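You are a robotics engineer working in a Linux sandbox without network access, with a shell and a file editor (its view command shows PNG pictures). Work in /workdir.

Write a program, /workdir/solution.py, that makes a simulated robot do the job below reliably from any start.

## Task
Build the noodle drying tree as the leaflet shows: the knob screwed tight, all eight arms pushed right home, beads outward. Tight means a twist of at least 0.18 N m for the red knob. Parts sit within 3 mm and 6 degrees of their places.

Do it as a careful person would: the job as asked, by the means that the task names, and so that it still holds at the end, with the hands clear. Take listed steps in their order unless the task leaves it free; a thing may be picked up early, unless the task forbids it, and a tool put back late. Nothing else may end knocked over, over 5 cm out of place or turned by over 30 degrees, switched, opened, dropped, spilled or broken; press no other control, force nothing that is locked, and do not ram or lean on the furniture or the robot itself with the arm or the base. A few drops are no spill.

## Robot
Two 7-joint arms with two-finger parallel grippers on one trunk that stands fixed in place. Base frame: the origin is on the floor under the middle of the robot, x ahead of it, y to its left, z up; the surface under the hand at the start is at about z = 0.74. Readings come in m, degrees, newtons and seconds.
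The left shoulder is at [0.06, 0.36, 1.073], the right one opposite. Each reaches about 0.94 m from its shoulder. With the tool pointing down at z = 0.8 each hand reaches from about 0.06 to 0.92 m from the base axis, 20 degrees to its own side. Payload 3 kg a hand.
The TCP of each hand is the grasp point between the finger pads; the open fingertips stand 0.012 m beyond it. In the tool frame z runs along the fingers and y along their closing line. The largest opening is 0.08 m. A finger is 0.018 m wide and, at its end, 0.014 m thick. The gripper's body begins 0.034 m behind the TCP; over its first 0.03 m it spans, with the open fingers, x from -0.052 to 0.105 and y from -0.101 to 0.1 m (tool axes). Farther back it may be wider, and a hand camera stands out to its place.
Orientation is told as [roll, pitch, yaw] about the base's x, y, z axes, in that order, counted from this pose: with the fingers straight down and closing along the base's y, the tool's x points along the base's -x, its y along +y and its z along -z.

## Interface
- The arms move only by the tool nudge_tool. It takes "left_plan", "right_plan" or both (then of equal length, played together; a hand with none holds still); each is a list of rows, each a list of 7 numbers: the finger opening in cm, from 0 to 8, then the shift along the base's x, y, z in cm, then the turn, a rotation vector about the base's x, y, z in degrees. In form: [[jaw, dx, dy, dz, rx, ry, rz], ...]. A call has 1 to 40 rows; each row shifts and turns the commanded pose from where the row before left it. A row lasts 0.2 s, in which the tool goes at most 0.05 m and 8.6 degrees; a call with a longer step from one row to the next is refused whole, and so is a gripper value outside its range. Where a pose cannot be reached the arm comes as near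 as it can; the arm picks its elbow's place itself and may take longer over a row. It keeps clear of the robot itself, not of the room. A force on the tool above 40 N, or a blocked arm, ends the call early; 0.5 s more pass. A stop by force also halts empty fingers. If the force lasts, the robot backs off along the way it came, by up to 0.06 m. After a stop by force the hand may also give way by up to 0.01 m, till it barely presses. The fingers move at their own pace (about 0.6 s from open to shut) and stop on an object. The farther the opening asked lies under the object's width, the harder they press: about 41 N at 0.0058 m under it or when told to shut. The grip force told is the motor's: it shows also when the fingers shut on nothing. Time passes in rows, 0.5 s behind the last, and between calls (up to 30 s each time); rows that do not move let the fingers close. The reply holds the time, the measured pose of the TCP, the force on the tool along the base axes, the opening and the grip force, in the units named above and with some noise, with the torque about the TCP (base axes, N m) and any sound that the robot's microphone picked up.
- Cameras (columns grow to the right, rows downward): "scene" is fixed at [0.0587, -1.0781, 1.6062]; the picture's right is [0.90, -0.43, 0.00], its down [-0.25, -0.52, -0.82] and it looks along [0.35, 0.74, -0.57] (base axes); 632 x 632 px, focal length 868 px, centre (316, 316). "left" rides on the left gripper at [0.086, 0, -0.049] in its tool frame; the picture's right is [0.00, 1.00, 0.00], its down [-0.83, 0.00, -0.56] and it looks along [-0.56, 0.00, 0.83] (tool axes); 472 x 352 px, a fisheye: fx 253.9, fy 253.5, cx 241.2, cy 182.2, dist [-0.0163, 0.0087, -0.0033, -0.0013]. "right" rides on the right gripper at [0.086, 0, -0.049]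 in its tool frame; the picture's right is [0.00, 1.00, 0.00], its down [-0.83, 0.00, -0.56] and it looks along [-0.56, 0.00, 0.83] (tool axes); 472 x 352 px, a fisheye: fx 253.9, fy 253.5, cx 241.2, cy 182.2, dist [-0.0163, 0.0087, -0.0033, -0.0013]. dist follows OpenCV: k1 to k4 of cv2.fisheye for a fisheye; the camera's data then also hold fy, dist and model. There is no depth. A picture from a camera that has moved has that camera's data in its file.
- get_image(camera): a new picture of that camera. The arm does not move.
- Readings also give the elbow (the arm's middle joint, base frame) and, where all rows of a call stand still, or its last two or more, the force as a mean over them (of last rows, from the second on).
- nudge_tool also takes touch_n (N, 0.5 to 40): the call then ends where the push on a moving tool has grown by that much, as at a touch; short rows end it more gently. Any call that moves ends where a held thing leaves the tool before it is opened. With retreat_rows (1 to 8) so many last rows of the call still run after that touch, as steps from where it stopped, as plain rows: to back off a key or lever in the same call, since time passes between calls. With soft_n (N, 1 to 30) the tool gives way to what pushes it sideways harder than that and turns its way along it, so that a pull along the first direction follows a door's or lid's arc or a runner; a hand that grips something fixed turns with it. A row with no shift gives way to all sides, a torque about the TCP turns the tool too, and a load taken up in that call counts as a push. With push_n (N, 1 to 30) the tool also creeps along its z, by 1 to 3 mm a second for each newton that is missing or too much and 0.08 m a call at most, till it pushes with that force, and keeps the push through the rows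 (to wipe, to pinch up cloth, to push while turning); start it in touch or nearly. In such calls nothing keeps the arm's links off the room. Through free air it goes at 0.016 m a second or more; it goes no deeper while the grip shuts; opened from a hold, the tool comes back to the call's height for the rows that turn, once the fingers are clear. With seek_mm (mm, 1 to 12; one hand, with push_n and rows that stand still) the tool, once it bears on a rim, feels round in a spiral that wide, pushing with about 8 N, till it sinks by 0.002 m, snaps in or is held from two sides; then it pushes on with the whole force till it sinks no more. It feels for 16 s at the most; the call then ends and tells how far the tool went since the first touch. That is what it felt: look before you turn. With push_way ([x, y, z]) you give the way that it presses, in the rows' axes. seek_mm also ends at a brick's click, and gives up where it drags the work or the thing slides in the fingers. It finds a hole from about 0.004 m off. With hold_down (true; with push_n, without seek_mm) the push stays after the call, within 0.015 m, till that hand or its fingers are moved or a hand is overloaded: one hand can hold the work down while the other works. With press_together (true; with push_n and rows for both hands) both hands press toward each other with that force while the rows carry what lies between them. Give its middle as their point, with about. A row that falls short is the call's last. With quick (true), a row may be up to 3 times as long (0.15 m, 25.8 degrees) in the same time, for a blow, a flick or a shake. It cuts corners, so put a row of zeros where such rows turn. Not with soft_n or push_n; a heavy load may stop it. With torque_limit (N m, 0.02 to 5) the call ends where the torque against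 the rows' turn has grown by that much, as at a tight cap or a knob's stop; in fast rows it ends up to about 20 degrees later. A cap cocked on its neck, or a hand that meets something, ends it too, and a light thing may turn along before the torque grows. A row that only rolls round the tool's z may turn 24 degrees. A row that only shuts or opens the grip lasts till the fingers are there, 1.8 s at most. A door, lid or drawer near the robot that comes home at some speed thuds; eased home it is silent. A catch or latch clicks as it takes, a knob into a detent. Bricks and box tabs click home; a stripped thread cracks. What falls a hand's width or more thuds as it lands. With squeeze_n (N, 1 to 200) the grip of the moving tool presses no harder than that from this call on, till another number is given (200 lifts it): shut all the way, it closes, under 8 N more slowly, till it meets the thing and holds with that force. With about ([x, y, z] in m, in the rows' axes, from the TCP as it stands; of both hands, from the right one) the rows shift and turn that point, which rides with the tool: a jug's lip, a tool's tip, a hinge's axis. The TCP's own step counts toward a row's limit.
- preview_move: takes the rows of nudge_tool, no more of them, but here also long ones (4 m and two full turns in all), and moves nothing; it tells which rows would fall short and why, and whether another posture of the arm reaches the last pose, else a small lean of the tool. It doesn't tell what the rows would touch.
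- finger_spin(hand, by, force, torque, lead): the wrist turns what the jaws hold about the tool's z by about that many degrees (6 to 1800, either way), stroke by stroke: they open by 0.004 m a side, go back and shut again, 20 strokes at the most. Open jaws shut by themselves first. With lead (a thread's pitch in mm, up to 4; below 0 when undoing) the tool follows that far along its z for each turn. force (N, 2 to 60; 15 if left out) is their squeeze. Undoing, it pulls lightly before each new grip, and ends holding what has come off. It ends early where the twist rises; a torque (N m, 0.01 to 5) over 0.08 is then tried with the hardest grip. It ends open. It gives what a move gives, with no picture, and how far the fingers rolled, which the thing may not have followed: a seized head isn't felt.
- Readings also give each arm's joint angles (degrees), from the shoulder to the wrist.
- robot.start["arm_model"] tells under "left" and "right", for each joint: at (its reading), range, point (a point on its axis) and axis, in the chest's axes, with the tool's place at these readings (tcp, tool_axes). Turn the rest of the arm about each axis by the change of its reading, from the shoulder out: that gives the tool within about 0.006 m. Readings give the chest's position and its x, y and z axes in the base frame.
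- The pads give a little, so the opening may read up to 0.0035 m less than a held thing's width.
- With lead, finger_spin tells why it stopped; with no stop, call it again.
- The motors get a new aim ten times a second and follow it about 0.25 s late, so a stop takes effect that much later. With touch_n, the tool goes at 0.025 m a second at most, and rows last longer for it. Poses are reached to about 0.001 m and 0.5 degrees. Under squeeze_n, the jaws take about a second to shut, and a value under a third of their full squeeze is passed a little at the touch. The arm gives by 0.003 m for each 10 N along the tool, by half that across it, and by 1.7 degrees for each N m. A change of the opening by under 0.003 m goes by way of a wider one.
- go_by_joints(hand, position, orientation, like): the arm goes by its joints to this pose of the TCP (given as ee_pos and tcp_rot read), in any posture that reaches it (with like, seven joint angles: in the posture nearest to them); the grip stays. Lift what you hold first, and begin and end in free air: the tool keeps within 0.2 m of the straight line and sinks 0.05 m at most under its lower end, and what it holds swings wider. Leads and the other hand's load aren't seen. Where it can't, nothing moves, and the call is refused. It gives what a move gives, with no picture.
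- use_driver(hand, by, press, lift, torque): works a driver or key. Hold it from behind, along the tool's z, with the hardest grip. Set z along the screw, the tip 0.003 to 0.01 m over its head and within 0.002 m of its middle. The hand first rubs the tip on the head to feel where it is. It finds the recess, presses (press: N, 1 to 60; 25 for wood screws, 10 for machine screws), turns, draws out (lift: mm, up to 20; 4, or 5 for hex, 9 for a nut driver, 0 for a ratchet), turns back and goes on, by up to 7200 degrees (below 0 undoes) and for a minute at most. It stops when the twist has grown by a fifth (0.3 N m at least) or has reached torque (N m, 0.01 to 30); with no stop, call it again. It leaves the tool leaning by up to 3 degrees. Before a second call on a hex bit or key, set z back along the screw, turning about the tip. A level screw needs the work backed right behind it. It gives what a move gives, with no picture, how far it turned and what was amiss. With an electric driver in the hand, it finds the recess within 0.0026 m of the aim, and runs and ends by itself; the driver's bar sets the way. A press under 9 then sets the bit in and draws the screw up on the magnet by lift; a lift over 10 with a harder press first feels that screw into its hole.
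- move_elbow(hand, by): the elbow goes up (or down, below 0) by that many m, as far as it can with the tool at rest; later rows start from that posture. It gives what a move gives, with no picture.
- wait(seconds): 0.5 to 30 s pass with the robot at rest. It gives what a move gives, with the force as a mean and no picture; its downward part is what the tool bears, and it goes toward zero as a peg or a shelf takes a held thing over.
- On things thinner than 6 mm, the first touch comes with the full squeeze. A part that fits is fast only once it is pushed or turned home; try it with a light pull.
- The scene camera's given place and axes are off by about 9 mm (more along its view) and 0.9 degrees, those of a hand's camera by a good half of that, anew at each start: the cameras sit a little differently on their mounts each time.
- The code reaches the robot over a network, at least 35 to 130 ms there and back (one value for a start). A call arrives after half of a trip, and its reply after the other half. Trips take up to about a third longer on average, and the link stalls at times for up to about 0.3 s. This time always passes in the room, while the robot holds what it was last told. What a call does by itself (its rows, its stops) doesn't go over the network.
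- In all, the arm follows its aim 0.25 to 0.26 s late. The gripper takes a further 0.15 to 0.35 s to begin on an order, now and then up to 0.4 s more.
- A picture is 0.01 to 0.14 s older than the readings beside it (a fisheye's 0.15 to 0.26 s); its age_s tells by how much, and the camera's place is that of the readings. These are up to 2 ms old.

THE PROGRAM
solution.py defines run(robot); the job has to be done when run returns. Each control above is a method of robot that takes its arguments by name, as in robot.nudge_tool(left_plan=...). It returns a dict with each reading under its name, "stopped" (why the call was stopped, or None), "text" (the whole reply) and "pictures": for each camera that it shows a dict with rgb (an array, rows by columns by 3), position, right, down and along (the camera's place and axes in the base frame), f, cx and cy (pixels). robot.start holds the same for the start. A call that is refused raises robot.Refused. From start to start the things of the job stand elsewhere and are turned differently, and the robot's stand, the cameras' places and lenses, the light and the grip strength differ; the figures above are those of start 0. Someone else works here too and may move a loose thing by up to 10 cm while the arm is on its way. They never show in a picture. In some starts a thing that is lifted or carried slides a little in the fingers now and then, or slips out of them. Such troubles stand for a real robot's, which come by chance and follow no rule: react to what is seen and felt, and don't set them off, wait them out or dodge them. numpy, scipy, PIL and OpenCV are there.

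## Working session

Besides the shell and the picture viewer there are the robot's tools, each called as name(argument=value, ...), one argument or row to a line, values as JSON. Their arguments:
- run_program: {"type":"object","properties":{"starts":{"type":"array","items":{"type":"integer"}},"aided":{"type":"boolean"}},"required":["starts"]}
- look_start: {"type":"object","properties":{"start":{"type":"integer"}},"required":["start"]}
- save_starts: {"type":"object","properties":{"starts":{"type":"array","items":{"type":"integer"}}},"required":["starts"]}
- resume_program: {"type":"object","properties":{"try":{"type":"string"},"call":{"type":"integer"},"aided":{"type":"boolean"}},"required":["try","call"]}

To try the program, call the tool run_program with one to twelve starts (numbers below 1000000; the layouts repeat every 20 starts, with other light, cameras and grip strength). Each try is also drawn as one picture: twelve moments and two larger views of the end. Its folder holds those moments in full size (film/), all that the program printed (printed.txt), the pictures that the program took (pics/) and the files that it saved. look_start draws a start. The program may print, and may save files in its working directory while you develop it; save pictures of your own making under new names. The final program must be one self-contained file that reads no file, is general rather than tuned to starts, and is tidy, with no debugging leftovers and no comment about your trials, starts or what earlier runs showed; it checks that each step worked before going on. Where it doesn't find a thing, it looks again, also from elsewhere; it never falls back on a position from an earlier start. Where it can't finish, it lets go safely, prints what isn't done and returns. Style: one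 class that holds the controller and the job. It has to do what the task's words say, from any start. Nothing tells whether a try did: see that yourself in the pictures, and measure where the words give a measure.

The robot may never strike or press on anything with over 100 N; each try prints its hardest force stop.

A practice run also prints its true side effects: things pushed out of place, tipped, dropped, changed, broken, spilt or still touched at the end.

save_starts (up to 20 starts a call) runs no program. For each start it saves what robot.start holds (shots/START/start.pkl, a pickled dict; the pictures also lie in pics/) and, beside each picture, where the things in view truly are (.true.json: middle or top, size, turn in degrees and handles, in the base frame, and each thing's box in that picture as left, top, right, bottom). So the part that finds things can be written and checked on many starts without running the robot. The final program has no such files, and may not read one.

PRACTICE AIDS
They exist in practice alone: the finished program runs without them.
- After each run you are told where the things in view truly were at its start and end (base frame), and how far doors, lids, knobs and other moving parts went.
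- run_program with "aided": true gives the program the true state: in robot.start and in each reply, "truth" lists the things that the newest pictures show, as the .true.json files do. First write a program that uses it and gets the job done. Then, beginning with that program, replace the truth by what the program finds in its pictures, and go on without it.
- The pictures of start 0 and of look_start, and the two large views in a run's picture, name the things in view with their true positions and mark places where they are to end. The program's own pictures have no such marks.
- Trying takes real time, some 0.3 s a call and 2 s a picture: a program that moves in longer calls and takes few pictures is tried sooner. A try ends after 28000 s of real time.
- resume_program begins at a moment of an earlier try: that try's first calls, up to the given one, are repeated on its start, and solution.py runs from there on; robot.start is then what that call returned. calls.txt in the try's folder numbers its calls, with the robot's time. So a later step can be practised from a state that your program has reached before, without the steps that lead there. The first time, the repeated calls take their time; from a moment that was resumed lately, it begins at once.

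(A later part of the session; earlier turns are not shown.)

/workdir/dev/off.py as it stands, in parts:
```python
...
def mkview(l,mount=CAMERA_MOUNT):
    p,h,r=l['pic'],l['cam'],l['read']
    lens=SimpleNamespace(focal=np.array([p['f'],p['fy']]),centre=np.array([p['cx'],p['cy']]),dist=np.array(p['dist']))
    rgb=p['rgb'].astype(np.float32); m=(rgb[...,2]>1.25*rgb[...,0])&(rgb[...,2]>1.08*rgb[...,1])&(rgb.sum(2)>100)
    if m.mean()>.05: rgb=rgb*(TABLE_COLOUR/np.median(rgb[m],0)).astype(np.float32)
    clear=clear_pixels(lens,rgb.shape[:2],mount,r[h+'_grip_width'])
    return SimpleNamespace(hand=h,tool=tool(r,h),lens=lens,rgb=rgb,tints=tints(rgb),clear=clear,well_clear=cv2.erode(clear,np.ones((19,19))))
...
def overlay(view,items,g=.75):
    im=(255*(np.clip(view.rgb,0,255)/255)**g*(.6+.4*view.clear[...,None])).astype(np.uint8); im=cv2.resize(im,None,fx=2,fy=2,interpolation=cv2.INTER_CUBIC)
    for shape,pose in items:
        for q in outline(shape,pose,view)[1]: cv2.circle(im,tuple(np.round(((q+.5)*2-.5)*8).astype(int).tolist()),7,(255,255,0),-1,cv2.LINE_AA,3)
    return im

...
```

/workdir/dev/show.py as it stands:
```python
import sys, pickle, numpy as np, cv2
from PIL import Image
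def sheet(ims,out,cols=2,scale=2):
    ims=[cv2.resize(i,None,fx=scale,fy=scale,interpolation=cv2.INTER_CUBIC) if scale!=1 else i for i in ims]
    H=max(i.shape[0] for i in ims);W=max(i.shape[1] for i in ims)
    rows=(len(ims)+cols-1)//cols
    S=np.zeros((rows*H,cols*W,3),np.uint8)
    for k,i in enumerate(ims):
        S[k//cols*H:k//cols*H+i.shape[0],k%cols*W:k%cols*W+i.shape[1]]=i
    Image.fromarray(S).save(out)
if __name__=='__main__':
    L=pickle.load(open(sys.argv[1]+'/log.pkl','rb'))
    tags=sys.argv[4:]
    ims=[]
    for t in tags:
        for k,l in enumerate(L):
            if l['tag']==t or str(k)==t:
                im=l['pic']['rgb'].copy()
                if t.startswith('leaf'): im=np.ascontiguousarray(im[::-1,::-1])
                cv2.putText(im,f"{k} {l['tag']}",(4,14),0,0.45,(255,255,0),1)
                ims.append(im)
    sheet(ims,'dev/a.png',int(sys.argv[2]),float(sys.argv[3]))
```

```bash
cd /workdir; cat dev/hooks.py dev/mk.sh dev/r2.py dev/ed.py dev/ctx.sh dev/tr.sh dev/lv.py dev/rv.py dev/mv.py; ls runs | tail -30; ls runs/*026* | head -30; du -sh runs; df -h /workdir | tail -1
```

```text
# ---- development hooks
import pickle as _pk, time as _tm, traceback as _tb, os as _os
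np.set_printoptions(linewidth=200, suppress=True, precision=2)
_LOG = open('trace.txt', 'w'); _N = [0, 0]
def dbg(*a): print(*a, file=_LOG, flush=True)
def _p(M):
    M = np.asarray(M); return f"{np.round(M[:3,3]*1000,1)}z{np.round(M[:3,2],3)}x{heading(M[:3,0]):.1f}"
_B = [None]
def _yaw(): return heading(_B[0].post[:3, 0]) if _B[0] is not None and _B[0].post is not None else 0
class Proxy:
    def __init__(s, robot): s._r = robot; s.start = robot.start; s.Refused = robot.Refused; s.st = dict(robot.start); s.truth = {}
    def __getattr__(s, name):
        f = getattr(s._r, name)
        def g(**k):
            _N[0] += 1
            o = f(**k)
            if name == 'get_image':
                _N[1] += 1; c = k['camera']; s.truth = o.get('truth') or []
                _pk.dump(dict(cam=c, pic=o['pictures'][c], read={a: b for a, b in s.st.items() if a not in ('pictures', 'truth', 'arm_model')}, truth=o.get('truth')), open(f'v{_N[1]:03d}.pkl', 'wb'))
                near = ''
                if s.truth and s.st[c + '_grip_width'] < 0.04:
                    T = move(s.st[c + '_ee_pos']); T[:3, :3] = Rotation.from_euler('xyz', s.st[c + '_tcp_rot'], degrees=True).as_matrix(); T = T @ DOWN
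                    t = min(s.truth, key=lambda t: norm(np.array(t['centre']) - T[:3, 3])); near = f"{t['name']} in tool {apply(inv(T), t['centre'])*1000} tilt {t['tilt']}"
                hub = [t for t in s.truth if t['name'] == 'green hub' and t['centre'][2] > .95]
                if hub: near += f" TRUE hub {np.array(hub[0]['centre'][:2])*1000} {hub[0]['yaw']} " + ' '.join(f"{round((heading(np.subtract(t['centre'],hub[0]['centre'])) - _yaw()) / 45) % 8}:{norm(np.subtract(t['centre'], hub[0]['centre'])[:2])*1000-83:.1f}/{t['tilt']-90}" for t in s.truth if t['name'] == 'drying arm' and .95 < t['centre'][2] < .975)
                dbg(f'  #{_N[0]} picture {_N[1]} {c}', near)
            elif name == 'preview_move':
                if 'would fall short:' in o['text']: dbg(f'  #{_N[0]} preview', o['text'][:170])
            else:
                s.st.update(o)
                h = k.get('hand') or ('left' if 'left_plan' in k else 'right' if 'right_plan' in k else None)
                extra = {a: b for a, b in o.items() if not a.startswith(('left_', 'right_', 'chest', 'truth', 'pictures', 'text', 'time_s', 'stopped')) and 'allow' not in a}
                if h or extra: h = h or 'right'; dbg(f"  #{_N[0]} t{o['time_s']:.0f} {name[:6]} {h[0]} n{len(k.get(h+'_plan',[]))} p{np.array(s.st[h+'_ee_pos'])*1000} F{s.st[h+'_contact_force']} w{s.st[h+'_grip_width']} q{np.round(s.st[h+'_joint angles']).astype(int)}", {a: b for a, b in k.items() if 'plan' not in a and a not in ('hand','like','position','orientation')} or '', (o['stopped'] or '').split('; the comm')[0].replace('the force on the tool changed by as much as was asked','touch').replace('stopped in ',''), extra or '')
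            return o
        return g
def _wrap(name, show):
    f = getattr(TreeBuilder, name, None)
    if f is None: return
    def g(self, *a, **k):
        t = _tm.process_time()
        try: r = f(self, *a, **k)
        except Exception as e:
            dbg('!!', name, repr(e)); raise
        m = show(self, r, *a, **k)
        if m: dbg(name, m, f'({_tm.process_time()-t:.1f}s)')
        return r
    setattr(TreeBuilder, name, g)
def _fit(r): return f"sup {r.support:.2f} sh{r.shares[:3]} sc {r.scatter:.2f} d{r.values}"
_wrap('route_costs', lambda s, r, h, routes: f"{h[0]} n{len(routes)} worst {r[0][r[1].argmin()]:.1f} cost {r[1].min():.1f}" if len(routes) > 3 and (r[0][r[1].argmin()] > 2 or len(routes) > 20) else None)
_wrap('candidates', lambda s, r, kind, v: f"{kind} {np.array([x[0] for x in r[:11]])}")
_wrap('refine', lambda s, r, kind, pose, views, spread, *a, **k: f"{kind} {_fit(r)} {_p(r.pose)}" if spread != (0.3, 0.1, 0.1, 15) and spread[0] != 8 else None)
_wrap('calibrate', lambda s, r, f: f"foot {_p(s.foot)} " + ' '.join(f"{h} {(inv(CAMERA_MOUNT)@s.mount[h])[:3,3]*1000}{rotvec(inv(CAMERA_MOUNT)@s.mount[h])}" for h in HANDS))
_wrap('map_scenery', lambda s, r, v: f"{len(s.scenery)}")
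def _save(b, name):
    _pk.dump({k: v for k, v in b.__dict__.items() if k not in ('robot', 'state')}, open(name + '.pkl', 'wb'))
_fo = fit_outline; _last = [None]
def fit_outline(*a, **k):
    r = _fo(*a, **k); _last[0] = r; return r
_wrap('see_foot', lambda s, r, v: f"{r}")
_wrap('see_fitted', lambda s, r, kind, v: f"{kind} {r} {_fit(_last[0])} hub {_p(s.hub())}")
_wrap('see_knob', lambda s, r, v: f"{r}")
def _rel(s, hole, pose):
    d = inv(s.hub() @ hole_pose(hole)) @ pose; return f"rel {d[:3,3]*1000} {rotvec(d)[:2]}"
_wrap('see_arm', lambda s, r, hole, v: f"{hole} " + ('None' if r is None else _rel(s, hole, r)))
_ml = TreeBuilder.measure_load
def _measure_load(s, view):
    l = s.load[view.hand]; old = l.pose.copy(); _pk.dump(dict(kind=l.kind, pose=old, post=s.post, fitted=s.fitted, filled=s.filled), open(f'l{_N[1]:03d}.pkl', 'wb'))
    first = [None]; n = [0]
    global fit_outline
    keep = fit_outline
    def spy(*a, **k):
        r = keep(*a, **k); first[0] = first[0] or r; n[0] += 1; return r
    fit_outline = spy
    try: _ml(s, view)
    finally:
        fit_outline = keep; d = inv(PADS) @ l.pose @ inv(old) @ PADS
        dbg('measure_load', l.kind, f"n{n[0]} first sup {first[0].support:.2f} sh{first[0].shares[:2]} sc {first[0].scatter:.2f} change {d[:3,3]*1000}{rotvec(d)}")
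TreeBuilder.measure_load = _measure_load
_wrap('choose_grip', lambda s, r, kind, pose: f"{kind} {r[0]} grip {_p(r[1])} seat {heading(r[2][:3,0]):.0f}")
_wrap('plan_arm', lambda s, r, rods: f"{r.hand} hole {r.hole} rod {r.rod} grip {_p(r.grip)} roll {r.roll} cost {r.cost:.1f}")
_wrap('shortfall', lambda s, r, *a: f"{r*1000:.1f}")
_wrap('review', lambda s, r: f"{s.fitted} {s.tight} {s.filled} proud {list(s.proud)}")
_wrap('unwind', lambda s, r, h: f"{h}")
_wrap('screw_down', lambda s, r, h: f"{r} {s.state[h+'_wrist_torque']}")
_wrap('fit_upright', lambda s, r, kind: _save(s, kind) or f"DONE {kind} call {_N[0]}")
_wrap('fit_knob', lambda s, r: _save(s, 'knob') or f"DONE knob call {_N[0]}")
_wrap('fit_arm', lambda s, r: _save(s, f'arm{len(s.filled)}') or f"DONE arm {len(s.filled)} call {_N[0]}")
_wrap('take_stock', lambda s, r: _save(s, 'stock') or f"DONE stock call {_N[0]}")
def _resume(robot, path):
    b = TreeBuilder.__new__(TreeBuilder); b.__dict__.update(_pk.load(open(path, 'rb'))); b.robot = Proxy(robot); b.state = _pk.load(open(path + '.state', 'rb')); b.robot.st.update(b.state); _B[0] = b; return b
def _save(b, name):
    _pk.dump({k: v for k, v in b.__dict__.items() if k not in ('robot', 'state')}, open(name + '.pkl', 'wb'))
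    _pk.dump({k: v for k, v in b.state.items() if k not in ('pictures', 'truth')}, open(name + '.pkl.state', 'wb'))

_at = TreeBuilder.attempt
_S = []
def _attempt(s, step, *a):
    _B[0] = s
    _save(s, f'step{_N[0]:04d}'); dbg(f'STEP call {_N[0]} t{s.state["time_s"]:.0f}')
    try: step(*a)
    except (RuntimeError, s.robot.Refused) as e:
        dbg('SETBACK', repr(e), [f.name for f in _tb.extract_tb(e.__traceback__) if f.name not in ('g', '_attempt', 'next_step')]); s.doubtful = True
        _S.append(f'#{_N[0]} {str(e)[:70]}')
        if len(_S) > _LIMIT: raise KeyboardInterrupt
TreeBuilder.attempt = _attempt
_LIMIT = 6
def _go(b):
    try: b.build()
    except KeyboardInterrupt: print('GAVE UP', b.left_to_do())
    except Exception as e: dbg(_tb.format_exc()); print('CRASH', repr(e))
    print(*_S, sep=' | '); dbg('END', _tm.process_time())
#!/bin/bash
cd /workdir; cat src/a_geom.py src/b_vision.py src/c_class.py $(ls src/d_*.py 2>/dev/null) dev/hooks.py dev/$1.py > solution.py; python3 -c "exec(open('/workdir/solution.py').read().split('# ---- development hooks')[0])"
def run(robot):
    _go(TreeBuilder(Proxy(robot)))
def sub(path, old, new):
    s=open(path).read(); assert s.count(old)==1, (path, old, s.count(old)); open(path,'w').write(s.replace(old,new))
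A='/workdir/src/a_geom.py'; B='/workdir/src/b_vision.py'; C='/workdir/src/c_class.py'; D='/workdir/src/d_job.py'; H='/workdir/dev/hooks.py'
#!/bin/bash
# ctx.sh run pattern before after [nth]
awk -v pat="$2" -v n=${5:-1} '$0~pat{c++; if(c==n){print NR; exit}}' /workdir/runs/$1/trace.txt | { read L; sed -n "$((L-$3>1?L-$3:1)),$((L+$4))p" /workdir/runs/$1/trace.txt; } | grep -v '^!!' | sed -e 's/nudge_ //; s/  */ /g; s/([0-9.]*s)//; s/TRUE hub/TH/; s/ (right hand)//; s/ (left hand)//; s/drying arm in tool/arm/; s/touch_n/tn/' | { if [ -z "$Q" ]; then sed -e 's/ q\[[^]]*\]//'; else cat; fi; } | cut -c1-${W:-190}
#!/bin/bash
# tr.sh run from [n]
sed -n "/$2/,\$p" /workdir/runs/$1/trace.txt | grep -v -E '^\s+(File|b\.|self|\^|~|hand|r =|try|raise|return)' | sed -e 's/nudge_ //; s/  */ /g; s/ q\[[^]]*\]//' | cut -c1-170 | head -${3:-60}
exec(open('/workdir/dev/off.py').read())
# usage: lv.py run nums... : in-hand overlays
run=sys.argv[1]; b=builder(f'runs/{run}/stock.pkl'); ims=[]
import os
for n in map(int,sys.argv[2:]):
    v=vload(run,n,b); items=[]; c=inv(b.camera(v))
    if os.path.exists(f'runs/{run}/l{n:03d}.pkl'):
        L=pickle.load(open(f'runs/{run}/l{n:03d}.pkl','rb')); b.load[v.hand]=SimpleNamespace(kind=L['kind'],pose=L['pose'])
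        try: b.measure_load(v)
        except RuntimeError as e: print(e)
        items=[(SHAPES[L['kind']],c@v.tool@b.load[v.hand].pose)]
        k=L['fitted'][:2][-1] if L['fitted'] else None
        items.append((FITTED_SHAPES[k],c@L['post']@SEATS[k]) if k else (SHAPES['foot'],c@b.foot))
    im=overlay(v,items); cv2.putText(im,str(n),(8,24),0,.8,(0,255,255),2); ims.append(im)
sheet(ims,'dev/a.png',2 if len(ims)<5 else 3,.8 if len(ims)<5 else .55)
exec(open('/workdir/dev/off.py').read())
# usage: rv.py run state nums... : tree overlays
run=sys.argv[1]; b=builder(f'runs/{run}/{sys.argv[2]}.pkl'); ims=[]
vs=[vload(run,int(n),b) for n in sys.argv[3:]]
print(b.see_fitted('hub',vs),P(b.hub()))
fit=b.refine("knob", b.post@SEATS['knob'] @ move(0, 0, THREAD_TRAVEL / 2), vs, (0.7, 4, 2, 1)); print(F(fit),P(fit.pose))
arms={h:b.see_arm(h,vs) for h in range(8)}
for v in vs:
    c=inv(b.camera(v)); items=[(FITTED_SHAPES['hub'],c@b.hub()),(FITTED_SHAPES['knob'],c@fit.pose)]+[(FITTED_SHAPES['arm'],c@p) for p in arms.values() if p is not None]
    ims.append(overlay(v,items))
sheet(ims,'dev/a.png',2,.8)
import sys,pickle,glob,numpy as np
for run in sys.argv[1:]:
    last={}
    for f in sorted(glob.glob(f'runs/{run}/v[0-9]*.pkl')):
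        l=pickle.load(open(f,'rb'))
        for t in l['truth'] or []:
            n=t['name']; c=np.array(t['centre'])
            if n in('drying arm','notched rest'): continue
            if n in last and c[2]<.79 and np.linalg.norm(c-last[n][0])>.004: print(run,n,last[n][1],last[n][0],'->',f[-7:-4],c,t['yaw'],t['tilt'],'t',l['read']['time_s'],l['cam'],l['read'][l['cam']+'_ee_pos'])
            last[n]=(c,f[-7:-4])
014_start2
014_start3
014_start4
014_start5
014_start6
014_start7
014_start8
014_start9
015_start0
016_start0
017_start0
018_start0
019_start0
020_start0
021_start0
022_start1
022_start2
022_start3
022_start4
022_start5
022_start6
023_start1
024_start5
025_start5
026_start10
026_start3
026_start4
026_start6
026_start7
026_start8
runs/026_start10:
calls.txt
film
film.png
hub.pkl
hub.pkl.state
knob.pkl
knob.pkl.state
l039.pkl
l040.pkl
l044.pkl
l045.pkl
l049.pkl
l050.pkl
l054.pkl
l066.pkl
l078.pkl
l090.pkl
l102.pkl
l114.pkl
pics
post.pkl
post.pkl.state
printed.txt
solution.py
step0000.pkl
step0000.pkl.state
step0120.pkl
step0120.pkl.state
step0131.pkl
1.1G	runs
/dev/vda        252G  2.5G   79G   3% /
```

View /workdir/start0/pics/000_scene.png

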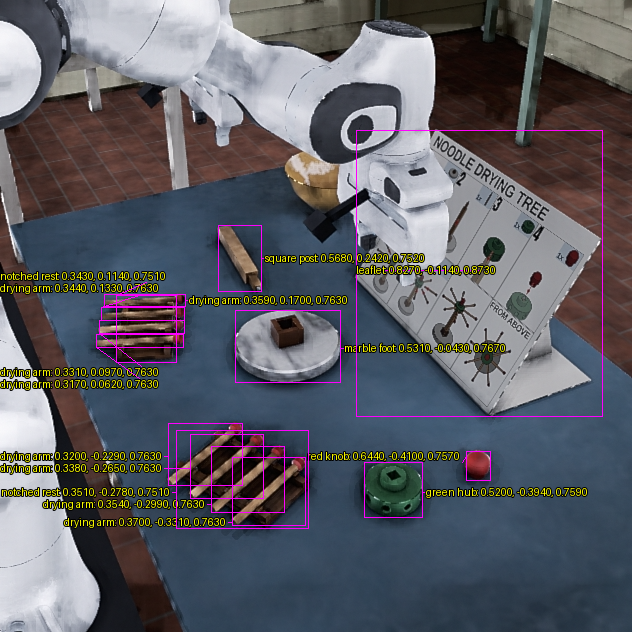

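```bash
cd /workdir; for s in 4 6 10 8; do echo == $s; grep -E "plan_arm|SETBACK|DONE" runs/026_start$s/trace.txt | cut -c1-170; done; cat dev/off.py
```

```text
== 4
take_stock DONE stock call 126 (10.6s)
fit_upright DONE post call 166 (0.7s)
fit_upright DONE hub call 197 (1.0s)
fit_knob DONE knob call 253 (1.9s)
plan_arm right hole 0 rod 0 grip [-3.5  0.  82. ]z[ 0.87  0.   -0.5 ]x180.0 roll 0 cost 0.3 (2.5s)
fit_arm DONE arm 1 call 285 (3.0s)
plan_arm right hole 1 rod 0 grip [-3.5  0.  82. ]z[ 0.87  0.   -0.5 ]x180.0 roll 0 cost 0.3 (1.7s)
fit_arm DONE arm 2 call 310 (2.2s)
plan_arm right hole 6 rod 0 grip [-3.1  1.5 82. ]z[ 0.79 -0.37 -0.5 ]x155.0 roll 25 cost 0.9 (1.6s)
fit_arm DONE arm 3 call 338 (2.0s)
plan_arm right hole 7 rod 1 grip [-3.8  0.  81.4]z[ 0.94  0.   -0.34]x180.0 roll 0 cost 0.0 (1.1s)
fit_arm DONE arm 4 call 367 (1.7s)
plan_arm right hole 2 rod 0 grip [-3.5  0.  82. ]z[ 0.87  0.   -0.5 ]x180.0 roll 0 cost 0.3 (0.6s)
fit_arm DONE arm 5 call 395 (1.1s)
plan_arm left hole 5 rod 2 grip [-1.3 -3.7 70.9]z[ 0.33  0.92 -0.23]x-110.0 roll -58 cost 2.6 (0.5s)
SETBACK RuntimeError('the fingers did not close on the arm') ['fit_arm', 'fetch', 'grasp']
plan_arm left hole 3 rod 2 grip [-3.4  0.7 82. ]z[ 0.85 -0.18 -0.5 ]x168.0 roll 12 cost 0.6 (0.4s)
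fit_arm DONE arm 6 call 481 (2.0s)
plan_arm left hole 5 rod 1 grip [-2.2 -3.2 70.9]z[ 0.56  0.8  -0.23]x-125.0 roll -43 cost 4.8 (0.3s)
SETBACK RuntimeError('the fingers did not close on the arm') ['fit_arm', 'fetch', 'grasp']
plan_arm left hole 5 rod 0 grip [-3.1 -2.6 80. ]z[ 0.77  0.64 -0.  ]x20.4 roll -28 cost 7.8 (0.3s)
SETBACK RuntimeError('the tree is not where it was') ['fit_arm', 'line_up']
plan_arm left hole 5 rod 1 grip [-2.2 -3.2 70.9]z[ 0.56  0.8  -0.23]x-125.0 roll -43 cost 8.4 (0.3s)
SETBACK RuntimeError('the fingers did not close on the arm') ['fit_arm', 'fetch', 'grasp']
plan_arm left hole 5 rod 1 grip [-2.2 -3.2 87. ]z[0.56 0.8  0.24]x-125.0 roll -43 cost 8.7 (0.3s)
SETBACK RuntimeError('the tree is not where it was') ['fit_arm', 'line_up']
plan_arm left hole 5 rod 1 grip [-2.2 -3.2 70.9]z[ 0.56  0.8  -0.23]x-125.0 roll -43 cost 8.9 (0.4s)
SETBACK RuntimeError('the fingers did not close on the arm') ['fit_arm', 'fetch', 'grasp']
plan_arm left hole 5 rod 1 grip [-3.1 -2.6 80. ]z[ 0.77  0.64 -0.  ]x20.4 roll -28 cost 10.4 (0.4s)
SETBACK RuntimeError('the tree is not where it was') ['fit_arm', 'line_up']
== 6
take_stock DONE stock call 118 (10.3s)
fit_upright DONE post call 161 (2.8s)
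SETBACK RuntimeError('the fingers did not close on the hub') ['fit_upright', 'carry_on', 'fetch', 'grasp']
fit_upright DONE hub call 239 (2.0s)
fit_knob DONE knob call 297 (2.2s)
plan_arm right hole 2 rod 0 grip [-3.8  0.  81.4]z[ 0.94  0.   -0.34]x180.0 roll 0 cost 0.0 (1.9s)
fit_arm DONE arm 1 call 328 (2.4s)
plan_arm left hole 7 rod 0 grip [-2.2  3.2 87. ]z[ 0.56 -0.8   0.24]x125.0 roll 55 cost 6.6 (1.5s)
SETBACK RuntimeError('the tree is not where it was') ['fit_arm', 'line_up']
plan_arm left hole 7 rod 1 grip [-3.3  1.5 88.4]z[ 0.83 -0.39  0.41]x155.0 roll 25 cost 6.3 (1.3s)
SETBACK RuntimeError('the tree is not where it was') ['fit_arm', 'line_up']
plan_arm left hole 7 rod 0 grip [-3.3  1.5 88.4]z[ 0.83 -0.39  0.41]x155.0 roll 25 cost 8.4 (1.3s)
SETBACK RuntimeError('the tree is not where it was') ['fit_arm', 'line_up']
plan_arm left hole 7 rod 0 grip [-2.2  3.2 87. ]z[ 0.56 -0.8   0.24]x125.0 roll 55 cost 8.4 (1.3s)
SETBACK RuntimeError('the tree is not where it was') ['fit_arm', 'line_up']
plan_arm left hole 7 rod 4 grip [-3.3  1.5 88.4]z[ 0.83 -0.39  0.41]x155.0 roll 25 cost 10.4 (1.7s)
SETBACK RuntimeError('the tree is not where it was') ['fit_arm', 'line_up']
plan_arm left hole 7 rod 0 grip [-2.2  3.2 87. ]z[ 0.56 -0.8   0.24]x125.0 roll 55 cost 10.4 (1.4s)
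SETBACK RuntimeError('the tree is not where it was') ['fit_arm', 'line_up']
== 10
take_stock DONE stock call 120 (15.9s)
SETBACK RuntimeError('the post no longer lies where it was') ['fit_upright', 'carry_on', 'fetch']
fit_upright DONE post call 216 (2.0s)
fit_upright DONE hub call 247 (1.0s)
fit_knob DONE knob call 291 (1.8s)
plan_arm right hole 0 rod 7 grip [-2.8 -2.3 88.4]z[0.7  0.59 0.41]x-140.0 roll -40 cost 7.6 (1.7s)
SETBACK RuntimeError('the tree is not where it was') ['fit_arm', 'line_up']
plan_arm right hole 0 rod 6 grip [-2.8 -2.3 88.4]z[0.7  0.59 0.41]x-140.0 roll -40 cost 9.6 (1.9s)
SETBACK RuntimeError('the tree is not where it was') ['fit_arm', 'line_up']
plan_arm right hole 0 rod 4 grip [-2.8 -2.3 88.4]z[0.7  0.59 0.41]x-140.0 roll -40 cost 11.7 (2.0s)
SETBACK RuntimeError('the tree is not where it was') ['fit_arm', 'line_up']
plan_arm right hole 0 rod 7 grip [-2.8 -2.3 88.4]z[0.7  0.59 0.41]x-140.0 roll -40 cost 13.7 (2.8s)
SETBACK RuntimeError('the tree is not where it was') ['fit_arm', 'line_up']
plan_arm right hole 0 rod 5 grip [-2.8 -2.3 88.4]z[0.7  0.59 0.41]x-140.0 roll -40 cost 15.7 (1.8s)
SETBACK RuntimeError('the tree is not where it was') ['fit_arm', 'line_up']
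plan_arm right hole 0 rod 5 grip [-2.8 -2.3 88.4]z[0.7  0.59 0.41]x-140.0 roll -40 cost 17.7 (1.8s)
SETBACK RuntimeError('the tree is not where it was') ['fit_arm', 'line_up']
== 8
take_stock DONE stock call 118 (10.9s)
fit_upright DONE post call 157 (0.9s)
fit_upright DONE hub call 190 (1.0s)
fit_knob DONE knob call 247 (2.5s)
plan_arm right hole 0 rod 0 grip [-3.8  0.  81.4]z[ 0.94  0.   -0.34]x180.0 roll 0 cost 0.0 (3.1s)
fit_arm DONE arm 1 call 278 (3.5s)
plan_arm right hole 7 rod 0 grip [-3.8  0.  81.4]z[ 0.94  0.   -0.34]x180.0 roll 0 cost 0.0 (2.8s)
fit_arm DONE arm 2 call 306 (3.4s)
plan_arm right hole 6 rod 0 grip [-3.8  0.  81.4]z[ 0.94  0.   -0.34]x180.0 roll 0 cost 0.0 (2.4s)
fit_arm DONE arm 3 call 333 (2.8s)
plan_arm left hole 5 rod 1 grip [-3.8  0.  81.4]z[ 0.94  0.   -0.34]x180.0 roll 0 cost 0.1 (1.4s)
fit_arm DONE arm 4 call 362 (1.9s)
plan_arm right hole 3 rod 0 grip [-3.8  0.  81.4]z[ 0.94  0.   -0.34]x180.0 roll 0 cost 0.0 (1.2s)
fit_arm DONE arm 5 call 393 (1.8s)
plan_arm left hole 4 rod 2 grip [-3.8  0.  81.4]z[ 0.94  0.   -0.34]x180.0 roll 0 cost 0.1 (0.7s)
fit_arm DONE arm 6 call 425 (1.4s)
plan_arm right hole 2 rod 0 grip [-3.8  0.  81.4]z[ 0.94  0.   -0.34]x180.0 roll 0 cost 0.0 (0.7s)
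fit_arm DONE arm 7 call 457 (1.3s)
plan_arm left hole 1 rod 0 grip [-3.8  0.  81.4]z[ 0.94  0.   -0.34]x180.0 roll 0 cost 0.1 (0.2s)
fit_arm DONE arm 8 call 488 (0.7s)
SETBACK RuntimeError('no free way for the right arm') ['review', 'search', 'pick_out', 'look', 'travel']
import sys,pickle,time,glob
exec(open('/workdir/src/a_geom.py').read()+open('/workdir/src/b_vision.py').read()+open('/workdir/src/c_class.py').read()+''.join(open(f).read() for f in sorted(glob.glob('/workdir/src/d_*.py'))))
sys.path.insert(0,'/workdir/dev')
from show import sheet
np.set_printoptions(linewidth=200,suppress=True,precision=2)
LAY=pickle.load(open('/workdir/dev/lay.pkl','rb'))
def tool(r,h):
    M=move(r[h+'_ee_pos']); M[:3,:3]=Rotation.from_euler('xyz',r[h+'_tcp_rot'],degrees=True).as_matrix(); return M@DOWN
def mkview(l,mount=CAMERA_MOUNT):
    p,h,r=l['pic'],l['cam'],l['read']
    lens=SimpleNamespace(focal=np.array([p['f'],p['fy']]),centre=np.array([p['cx'],p['cy']]),dist=np.array(p['dist']))
    rgb=p['rgb'].astype(np.float32); m=(rgb[...,2]>1.25*rgb[...,0])&(rgb[...,2]>1.08*rgb[...,1])&(rgb.sum(2)>100)
    if m.mean()>.05: rgb=rgb*(TABLE_COLOUR/np.median(rgb[m],0)).astype(np.float32)
    clear=clear_pixels(lens,rgb.shape[:2],mount,r[h+'_grip_width'])
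    return SimpleNamespace(hand=h,tool=tool(r,h),lens=lens,rgb=rgb,tints=tints(rgb),clear=clear,well_clear=cv2.erode(clear,np.ones((19,19))))
def truth(i):
    D=LAY[i]; out={}
    for k,n in dict(foot='marble foot',hub='green hub',knob='red knob').items(): x=D[n][0]; out[k]=[move(*x['centre'][:2],.74)@yawed(x['yaw'])]
    x=D['square post'][0]; out['post']=[move(x['centre'])@yawed(x['yaw']+180)@LYING@move(0,0,-.1155)]
    out['arm']=[move(x['centre'])@yawed(x['yaw']+90)@LYING@move(0,0,-.069) for x in D['drying arm']]
    return out
def overlay(view,items,g=.75):
    im=(255*(np.clip(view.rgb,0,255)/255)**g*(.6+.4*view.clear[...,None])).astype(np.uint8); im=cv2.resize(im,None,fx=2,fy=2,interpolation=cv2.INTER_CUBIC)
    for shape,pose in items:
        for q in outline(shape,pose,view)[1]: cv2.circle(im,tuple(np.round(((q+.5)*2-.5)*8).astype(int).tolist()),7,(255,255,0),-1,cv2.LINE_AA,3)
    return im

def builder(path):
    b=TreeBuilder.__new__(TreeBuilder); b.__dict__.update(pickle.load(open(path,'rb'))); return b
def vload(run,n,b):
    l=pickle.load(open(f'/workdir/runs/{run}/v{n:03d}.pkl','rb')); v=mkview(l,b.mount[l['cam']]); v.raw=l; return v
def P(M): return f"{np.round(M[:3,3]*1000,1)}z{np.round(M[:3,2],3)}x{heading(M[:3,0]):.1f}"
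def F(r): return f"sup {r.support:.2f} sh{r.shares} sc {r.scatter:.2f} d{r.values}"
def crop(im,view,point,half=110):
    q=(project(view.lens,point[None])[0]*2).astype(int); im=np.pad(im,((half,half),(half,half),(0,0))); q=np.clip(q,0,[943,703]); return im[q[1]:q[1]+2*half,q[0]:q[0]+2*half]
```

```bash
cd /workdir; cat dev/lay.py; python3 - <<'E'
import pickle,numpy as np
L=pickle.load(open('dev/lay.pkl','rb'))
print(type(L), len(L))
k=list(L)[0] if isinstance(L,dict) else 0
print(L[k])
E
```

```text
import json,glob,pickle,numpy as np
LAY={}
for i in range(20):
    T=[]
    for f in glob.glob(f'shots/{i}/**/*.true.json',recursive=True): d=json.load(open(f)); T+=d if isinstance(d,list) else d['things']
    for f in glob.glob(f'runs/014_start{i}/log.pkl'):
        for l in pickle.load(open(f,'rb')): T+=l['truth']
    D={}
    for x in T:
        k=D.setdefault(x['name'],[])
        if not any(np.linalg.norm(np.subtract(x['centre'],y['centre']))<.01 for y in k): k.append(x)
    LAY[i]=D
pickle.dump(LAY,open('dev/lay.pkl','wb'))
for i,D in LAY.items(): print(i,{k[:8]:len(v) for k,v in D.items() if len(v)!={'drying arm':8,'notched rest':2}.get(k,1)},[k for k in ('marble foot','square post','green hub','red knob','leaflet','drying arm') if k not in D],end='; ')
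<class 'dict'> 20
{'marble foot': [{'name': 'marble foot', 'centre': [0.531, -0.043, 0.767], 'size': [0.17, 0.17, 0.055], 'yaw': 174.0, 'tilt': 0, 'foot_top_z': [0.74, 0.795], 'box': [235, 310, 340, 382]}], 'square post': [{'name': 'square post', 'centre': [0.568, 0.242, 0.752], 'size': [0.024, 0.024, 0.231], 'yaw': 84.0, 'tilt': 90, 'foot_top_z': [0.74, 0.764], 'box': [218, 225, 261, 291]}], 'green hub': [{'name': 'green hub', 'centre': [0.52, -0.394, 0.759], 'size': [0.076, 0.076, 0.038], 'yaw': 91.0, 'tilt': 0, 'foot_top_z': [0.74, 0.778], 'box': [364, 462, 422, 517]}], 'drying arm': [{'name': 'drying arm', 'centre': [0.359, 0.17, 0.763], 'size': [0.017, 0.017, 0.138], 'yaw': -111.0, 'tilt': 90, 'foot_top_z': [0.753, 0.773], 'box': [104, 294, 185, 306]}, {'name': 'drying arm', 'centre': [0.344, 0.133, 0.763], 'size': [0.017, 0.017, 0.138], 'yaw': -111.0, 'tilt': 90, 'foot_top_z': [0.753, 0.773], 'box': [101, 307, 184, 320]}, {'name': 'drying arm', 'centre': [0.331, 0.097, 0.763], 'size': [0.017, 0.017, 0.138], 'yaw': -111.0, 'tilt': 90, 'foot_top_z': [0.753, 0.773], 'box': [99, 320, 184, 333]}, {'name': 'drying arm', 'centre': [0.317, 0.062, 0.763], 'size': [0.017, 0.017, 0.138], 'yaw': -111.0, 'tilt': 90, 'foot_top_z': [0.753, 0.773], 'box': [96, 334, 183, 347]}, {'name': 'drying arm', 'centre': [0.32, -0.229, 0.763], 'size': [0.017, 0.017, 0.138], 'yaw': -64.0, 'tilt': 90, 'foot_top_z': [0.753, 0.773], 'box': [168, 423, 242, 485]}, {'name': 'drying arm', 'centre': [0.338, -0.265, 0.763], 'size': [0.017, 0.017, 0.138], 'yaw': -64.0, 'tilt': 90, 'foot_top_z': [0.753, 0.773], 'box': [190, 434, 263, 498]}, {'name': 'drying arm', 'centre': [0.354, -0.299, 0.763], 'size': [0.017, 0.017, 0.138], 'yaw': -64.0, 'tilt': 90, 'foot_top_z': [0.753, 0.773], 'box': [211, 446, 284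, 512]}, {'name': 'drying arm', 'centre': [0.37, -0.331, 0.763], 'size': [0.017, 0.017, 0.138], 'yaw': -64.0, 'tilt': 90, 'foot_top_z': [0.753, 0.773], 'box': [232, 457, 305, 525]}], 'red knob': [{'name': 'red knob', 'centre': [0.644, -0.41, 0.757], 'size': [0.032, 0.032, 0.034], 'yaw': -47.0, 'tilt': 0, 'foot_top_z': [0.74, 0.774], 'box': [466, 451, 490, 480]}], 'notched rest': [{'name': 'notched rest', 'centre': [0.343, 0.114, 0.751], 'size': [0.16, 0.09, 0.023], 'yaw': -111.0, 'tilt': 0, 'foot_top_z': [0.74, 0.763], 'box': [116, 295, 176, 362]}, {'name': 'notched rest', 'centre': [0.351, -0.278, 0.751], 'size': [0.16, 0.09, 0.023], 'yaw': -64.0, 'tilt': 0, 'foot_top_z': [0.74, 0.763], 'box': [176, 430, 308, 528]}], 'leaflet': [{'name': 'leaflet', 'centre': [0.827, -0.114, 0.873], 'size': [0.42, 0.193, 0.265], 'yaw': -91.0, 'tilt': 0, 'foot_top_z': [0.74, 1.005], 'box': [356, 130, 602, 416]}], 'mixing basin': [{'name': 'mixing basin', 'centre': [0.835, 0.38, 0.783], 'size': [0.2, 0.19, 0.086], 'yaw': -90.0, 'tilt': 0, 'foot_top_z': [0.74, 0.826]}]}
```

```bash
cd /workdir; dev/ctx.sh 026_start4 "SETBACK" 16 0 1; echo; dev/ctx.sh 026_start4 "SETBACK" 12 0 2; echo; dev/ctx.sh 026_start6 "SETBACK" 12 0 1; echo; dev/ctx.sh 026_start8 "DONE arm 8" 0 40 1 | cut -c1-150
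```

```text
see_fitted hub True sup 0.75 sh[0.75] sc 0.37 d[ 0. 0. -0.01 -0.24 0.15 -0. ] hub [ 327.7 -161. 949.7]z[0.01 0. 1. ]x15.0 
see_arm 2 rel [-0.03 0.06 -0.81] [-0.15 1.8 ] 
fit_arm DONE arm 5 call 395 
STEP call 395 t817
plan_arm left hole 5 rod 2 grip [-1.3 -3.7 70.9]z[ 0.33 0.92 -0.23]x-110.0 roll -58 cost 2.6 
 #397 t822 r n21 p[ 361.2 -500. 1139.9] F[-0.6, 0.1, 0.3] w0.0221 
 #399 t828 l n22 p[364.4 108.5 820.8] F[-0.9, -0.7, 0.4] w0.0214 
 #401 picture 69 left arm [-10.39 -10.02 56.05] tilt 90 TH [ 328. -161.] 105.0 7:-0.1/3 0:-0.0/3 1:0.4/3 6:0.2/2 2:-0.0/2
refine arm sup 0.91 sh[0.9 1. ] sc 0.22 d[ 0.17 -0.83 0.03 0. -0. 0.04] [294.1 96.5 762.5]z[ 0.98 0.19 -0. ]x-78.8 
 #402 t831 l n8 p[364.2 106.4 793. ] F[-1.0, 0.0, -0.4] w0.0214 {'tn': 6} 
 #403 t832 l n2 p[364.4 108.8 793. ] F[0.3, -0.3, -0.1] w0.0214 
 #404 t833 l n2 p[363.3 109.8 794.3] F[-1.2, -0.8, 0.6] w0.0214 
 #405 t836 l n9 p[363. 109.4 766.7] F[-1.1, 0.1, 0.4] w0.0216 {'tn': 5} row 9: touch 
 #406 t837 l n4 p[363.1 109.6 766.7] F[-0.1, 0.5, -0.7] w0.0214 
 #407 t839 l n7 p[362.4 110.3 816.4] F[0.2, -0.1, -0.8] w0.0214 
SETBACK RuntimeError('the fingers did not close on the arm') ['fit_arm', 'fetch', 'grasp']

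STEP call 481 t950
plan_arm left hole 5 rod 1 grip [-2.2 -3.2 70.9]z[ 0.56 0.8 -0.23]x-125.0 roll -43 cost 4.8 
 #483 t959 l n40 p[362.6 108.1 826.7] F[0.1, -0.4, -0.2] w0.0221 
 #484 t960 l n2 p[362.9 108.6 826.7] F[-0.5, -0.3, -1.0] w0.0221 
 #486 picture 85 left arm [-13.69 -11.29 61.2 ] tilt 90 TH [ 325. -162.] 105.0 3:0.0/2 7:-0.1/2 0:-0.0/2 1:0.4/2 6:0.2/2 2:0.9/2
refine arm sup 0.93 sh[0.92 0.96] sc 0.22 d[-0.15 0.19 0.04 0. -0. 0.07] [293.7 96.7 762.5]z[ 0.98 0.19 -0. ]x-79.0 
 #487 t964 l n8 p[362.9 107.9 794.1] F[-1.3, 0.0, 0.6] w0.0221 {'tn': 6} 
 #488 t965 l n2 p[363.5 109.2 794. ] F[0.3, 0.6, -0.7] w0.0221 
 #489 t967 l n9 p[363.8 109.1 766.7] F[0.2, 0.0, -0.1] w0.0221 {'tn': 5} row 9: touch 
 #490 t969 l n4 p[363.8 109.1 766.7] F[-0.8, -0.4, -0.1] w0.022 
 #491 t971 l n7 p[363.1 110.4 817. ] F[-0.5, -0.3, -0.4] w0.022 
SETBACK RuntimeError('the fingers did not close on the arm') ['fit_arm', 'fetch', 'grasp']

STEP call 161 t221
choose_grip hub left grip [-0.6 -0.3 39.9]z[ 0.15 0.09 -0.98]x30.0 seat -90 
 #163 t227 l n21 p[523.9 -3.9 840.6] F[-0.3, 1.0, -0.2] w0.0597 
 #165 picture 34 left 
refine hub sup 0.77 sh[0.72 1. nan] sc 0.37 d[-0.05 0.16 0. 0.01 -0. -0.02] [523.9 -2.6 739.9]z[0. 0. 1.]x44.6 
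 #166 t230 l n8 p[524.2 -3. 806.5] F[0.1, -0.3, 0.0] w0.0597 {'tn': 6} 
 #167 t231 l n2 p[524. -3. 807.7] F[-0.4, -0.8, -0.4] w0.0597 
 #168 t234 l n9 p[523.9 -3.1 779.7] F[0.0, -0.8, 2.5] w0.0597 {'tn': 5} 
 #169 t234 l n4 p[523.8 -3.4 779.7] F[0.1, -1.1, 0.6] w0.0371 row 1: the force on the tool passed its limit at 40 N (the readings are from after the stop) {'stops so far': '1, the hardest at
 #170 t236 l n4 p[523.8 -3.4 779.7] F[0.2, 0.3, -1.4] w0.06 {'stops so far': '1, the hardest at 40 N'}
 #171 t238 l n7 p[523.7 -3.5 829.5] F[0.0, 0.1, 0.4] w0.06 {'stops so far': '1, the hardest at 40 N'}
SETBACK RuntimeError('the fingers did not close on the hub') ['fit_upright', 'carry_on', 'fetch', 'grasp']

fit_arm DONE arm 8 call 488 
STEP call 488 t977
 #490 t980 l n9 p[ 401.1 -27.7 1098.5] F[0.2, 0.4, 0.0] w0.0798 
 #492 picture 84 left TH [416. -13.] 40.0 2:-0.0/2 5:0.4/2 1:-0.6/2 4:0.7/2 6:0.2/2 7:-0.4/2 0:-0.4/2 3:1.2/2
 #494 t986 l n20 p[ 416.9 5.2 1098.5] F[0.5, -0.7, -0.4] w0.0798 
 #496 picture 85 left TH [416. -13.] 40.0 2:-0.0/2 5:0.4/2 1:-0.6/2 4:0.7/2 6:0.2/2 7:-0.4/2 0:-0.4/2 3:1.2/2
 #498 t991 l n15 p[ 373.9 -15.2 1132.1] F[-0.6, -0.4, -0.1] w0.0798 
 #500 picture 86 left TH [416. -13.] 40.0 2:-0.0/2 5:0.4/2 1:-0.6/2 4:0.7/2 6:0.2/2 7:-0.4/2 0:-0.4/2 3:1.2/2
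 #502 t995 l n9 p[ 414.2 -16.6 1128. ] F[0.1, -0.5, -0.7] w0.0798 
 #504 picture 87 left TH [416. -13.] 40.0 2:-0.0/2 5:0.4/2 1:-0.6/2 4:0.7/2 6:0.2/2 7:-0.4/2 0:-0.4/2 3:1.2/2
refine foot sup 0.49 sh[0.58 0.34 0.03] sc 1.04 d[-0.39 0.22 -0.01 0. 0. 0.57] [414.9 -14. 739.8]z[0. 0. 1.]x40.7 
see_foot True 
see_fitted hub True sup 0.65 sh[0.65] sc 0.67 d[-0. 0. -0.02 -0.1 0.23 0. ] hub [415.8 -13.2 949.7]z[0. 0.01 1. ]x39.1 
refine knob sup 0.92 sh[0.92] sc 0.33 d[-0.37 -0.48 -3.08 0.16 -0.38 0.01] [415.6 -13.4 987.6]z[-0. 0. 1.]x39.1 
see_knob -8.223576620203232e-05 
see_arm 0 rel [-0.02 0.43 -0.03] [1.15 1.8 ] 
see_arm 1 rel [0.02 0.4 0.74] [0.19 1.8 ] 
see_arm 2 rel [-0.02 0.25 -0.42] [-1.44 1.8 ] 
see_arm 3 rel [0.03 0.1 0.46] [-1.82 1.81] 
see_arm 4 rel [-0.5 0.17 2.31] [-1.43 3.04] 
see_arm 5 rel [-0.01 0.2 -0.41] [-0.51 1.8 ] 
see_arm 6 rel [ 0. 0.27 -0.17] [0.61 1.8 ] 
see_arm 7 rel [-0.01 0.25 -0.38] [0.8 1.8] 
review ['post', 'hub', 'knob'] True {0, 1, 2, 3, 4, 5, 6, 7} proud [4] 
STEP call 504 t996
 #506 t1001 l n14 p[ 320.8 -94.4 1002.4] F[-0.4, -0.3, 0.1] w0.0227 
 #507 t1003 l n6 p[330.1 -86.8 985.7] F[0.8, -0.2, 0.2] w0.0227 {'tn': 6} 
 #508 t1004 l n2 p[329.7 -87. 985.9] F[0.1, 0.6, 0.1] w0.0227 
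 #509 t1006 l n8 p[340.5 -77.4 961.9] F[-0.7, -0.3, -0.3] w0.0227 {'tn': 5} 
 #510 t1008 l n4 p[340.5 -77.4 962. ] F[0.1, 0.8, -0.7] w0.0088 
 #512 picture 88 left arm [12.5 -0.39 9.21] tilt 92 TH [416. -13.] 40.0 2:-0.0/2 5:0.4/2 1:-0.6/2 4:0.7/2 6:0.2/2 7:-0.4/2 0:-0.4/2 3:1.2/2
see_fitted hub True sup 0.78 sh[0.78] sc 0.39 d[ 0.01 -0. -0.01 0.05 -0.1 -0. ] hub [415.6 -13.5 949.7]z[0. 0. 1.]x39.1 
shortfall 2.0 
 #513 t1010 l n2 p[339.6 -76. 965.8] F[0.6, 0.3, -0.2] w0.0088 
shortfall 1.8 
 #514 t1013 l n12 p[344.7 -71.8 966.9] F[-2.8, -2.4, 2.2] w0.0088 {'push_n': 4, 'push_way': [0.7764297804005672, 0.6301942075756387, -0.00347229682482
shortfall -4.8 
 #515 t1016 l n12 p[344.7 -71.4 967. ] F[-2.9, -2.5, 1.0] w0.0088 {'push_n': 4, 'push_way': [0.7764297804005672, 0.6301942075756387, -0.00347229682482
shortfall -5.0 
 #517 picture 89 left arm [12.5 0.49 9.34] tilt 89 TH [421. -9.] 40.0 2:-0.0/2 5:0.4/1 1:0.4/4 4:0.1/-1 6:0.2/2 7:-0.5/4 0:0.2/5 3:1.3/1
see_fitted hub True sup 0.78 sh[0.78] sc 0.53 d[ 0.03 0. -0.01 -0.07 1.99 0. ] hub [420.5 -9.3 949.6]z[0.03 0.03 1. ]x39.1 
```

```bash
cd /workdir; cat dev/show.py; cat > dev/vv.py <<'E'
exec(open('/workdir/dev/off.py').read())
# usage: vv.py run nums... : plain pictures
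run=sys.argv[1]; ims=[]
for n in map(int,sys.argv[2:]):
    l=pickle.load(open(f'/workdir/runs/{run}/v{n:03d}.pkl','rb')); v=mkview(l); im=overlay(v,[]); cv2.putText(im,str(n),(8,24),0,.8,(0,255,255),2); ims.append(im)
sheet(ims,'dev/a.png',2 if len(ims)<5 else 3,.8 if len(ims)<5 else .55)
E
python3 dev/vv.py 026_start4 69 85 26 27
```

```text
import sys, pickle, numpy as np, cv2
from PIL import Image
def sheet(ims,out,cols=2,scale=2):
    ims=[cv2.resize(i,None,fx=scale,fy=scale,interpolation=cv2.INTER_CUBIC) if scale!=1 else i for i in ims]
    H=max(i.shape[0] for i in ims);W=max(i.shape[1] for i in ims)
    rows=(len(ims)+cols-1)//cols
    S=np.zeros((rows*H,cols*W,3),np.uint8)
    for k,i in enumerate(ims):
        S[k//cols*H:k//cols*H+i.shape[0],k%cols*W:k%cols*W+i.shape[1]]=i
    Image.fromarray(S).save(out)
if __name__=='__main__':
    L=pickle.load(open(sys.argv[1]+'/log.pkl','rb'))
    tags=sys.argv[4:]
    ims=[]
    for t in tags:
        for k,l in enumerate(L):
            if l['tag']==t or str(k)==t:
                im=l['pic']['rgb'].copy()
                if t.startswith('leaf'): im=np.ascontiguousarray(im[::-1,::-1])
                cv2.putText(im,f"{k} {l['tag']}",(4,14),0,0.45,(255,255,0),1)
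                ims.append(im)
    sheet(ims,'dev/a.png',int(sys.argv[2]),float(sys.argv[3]))
```

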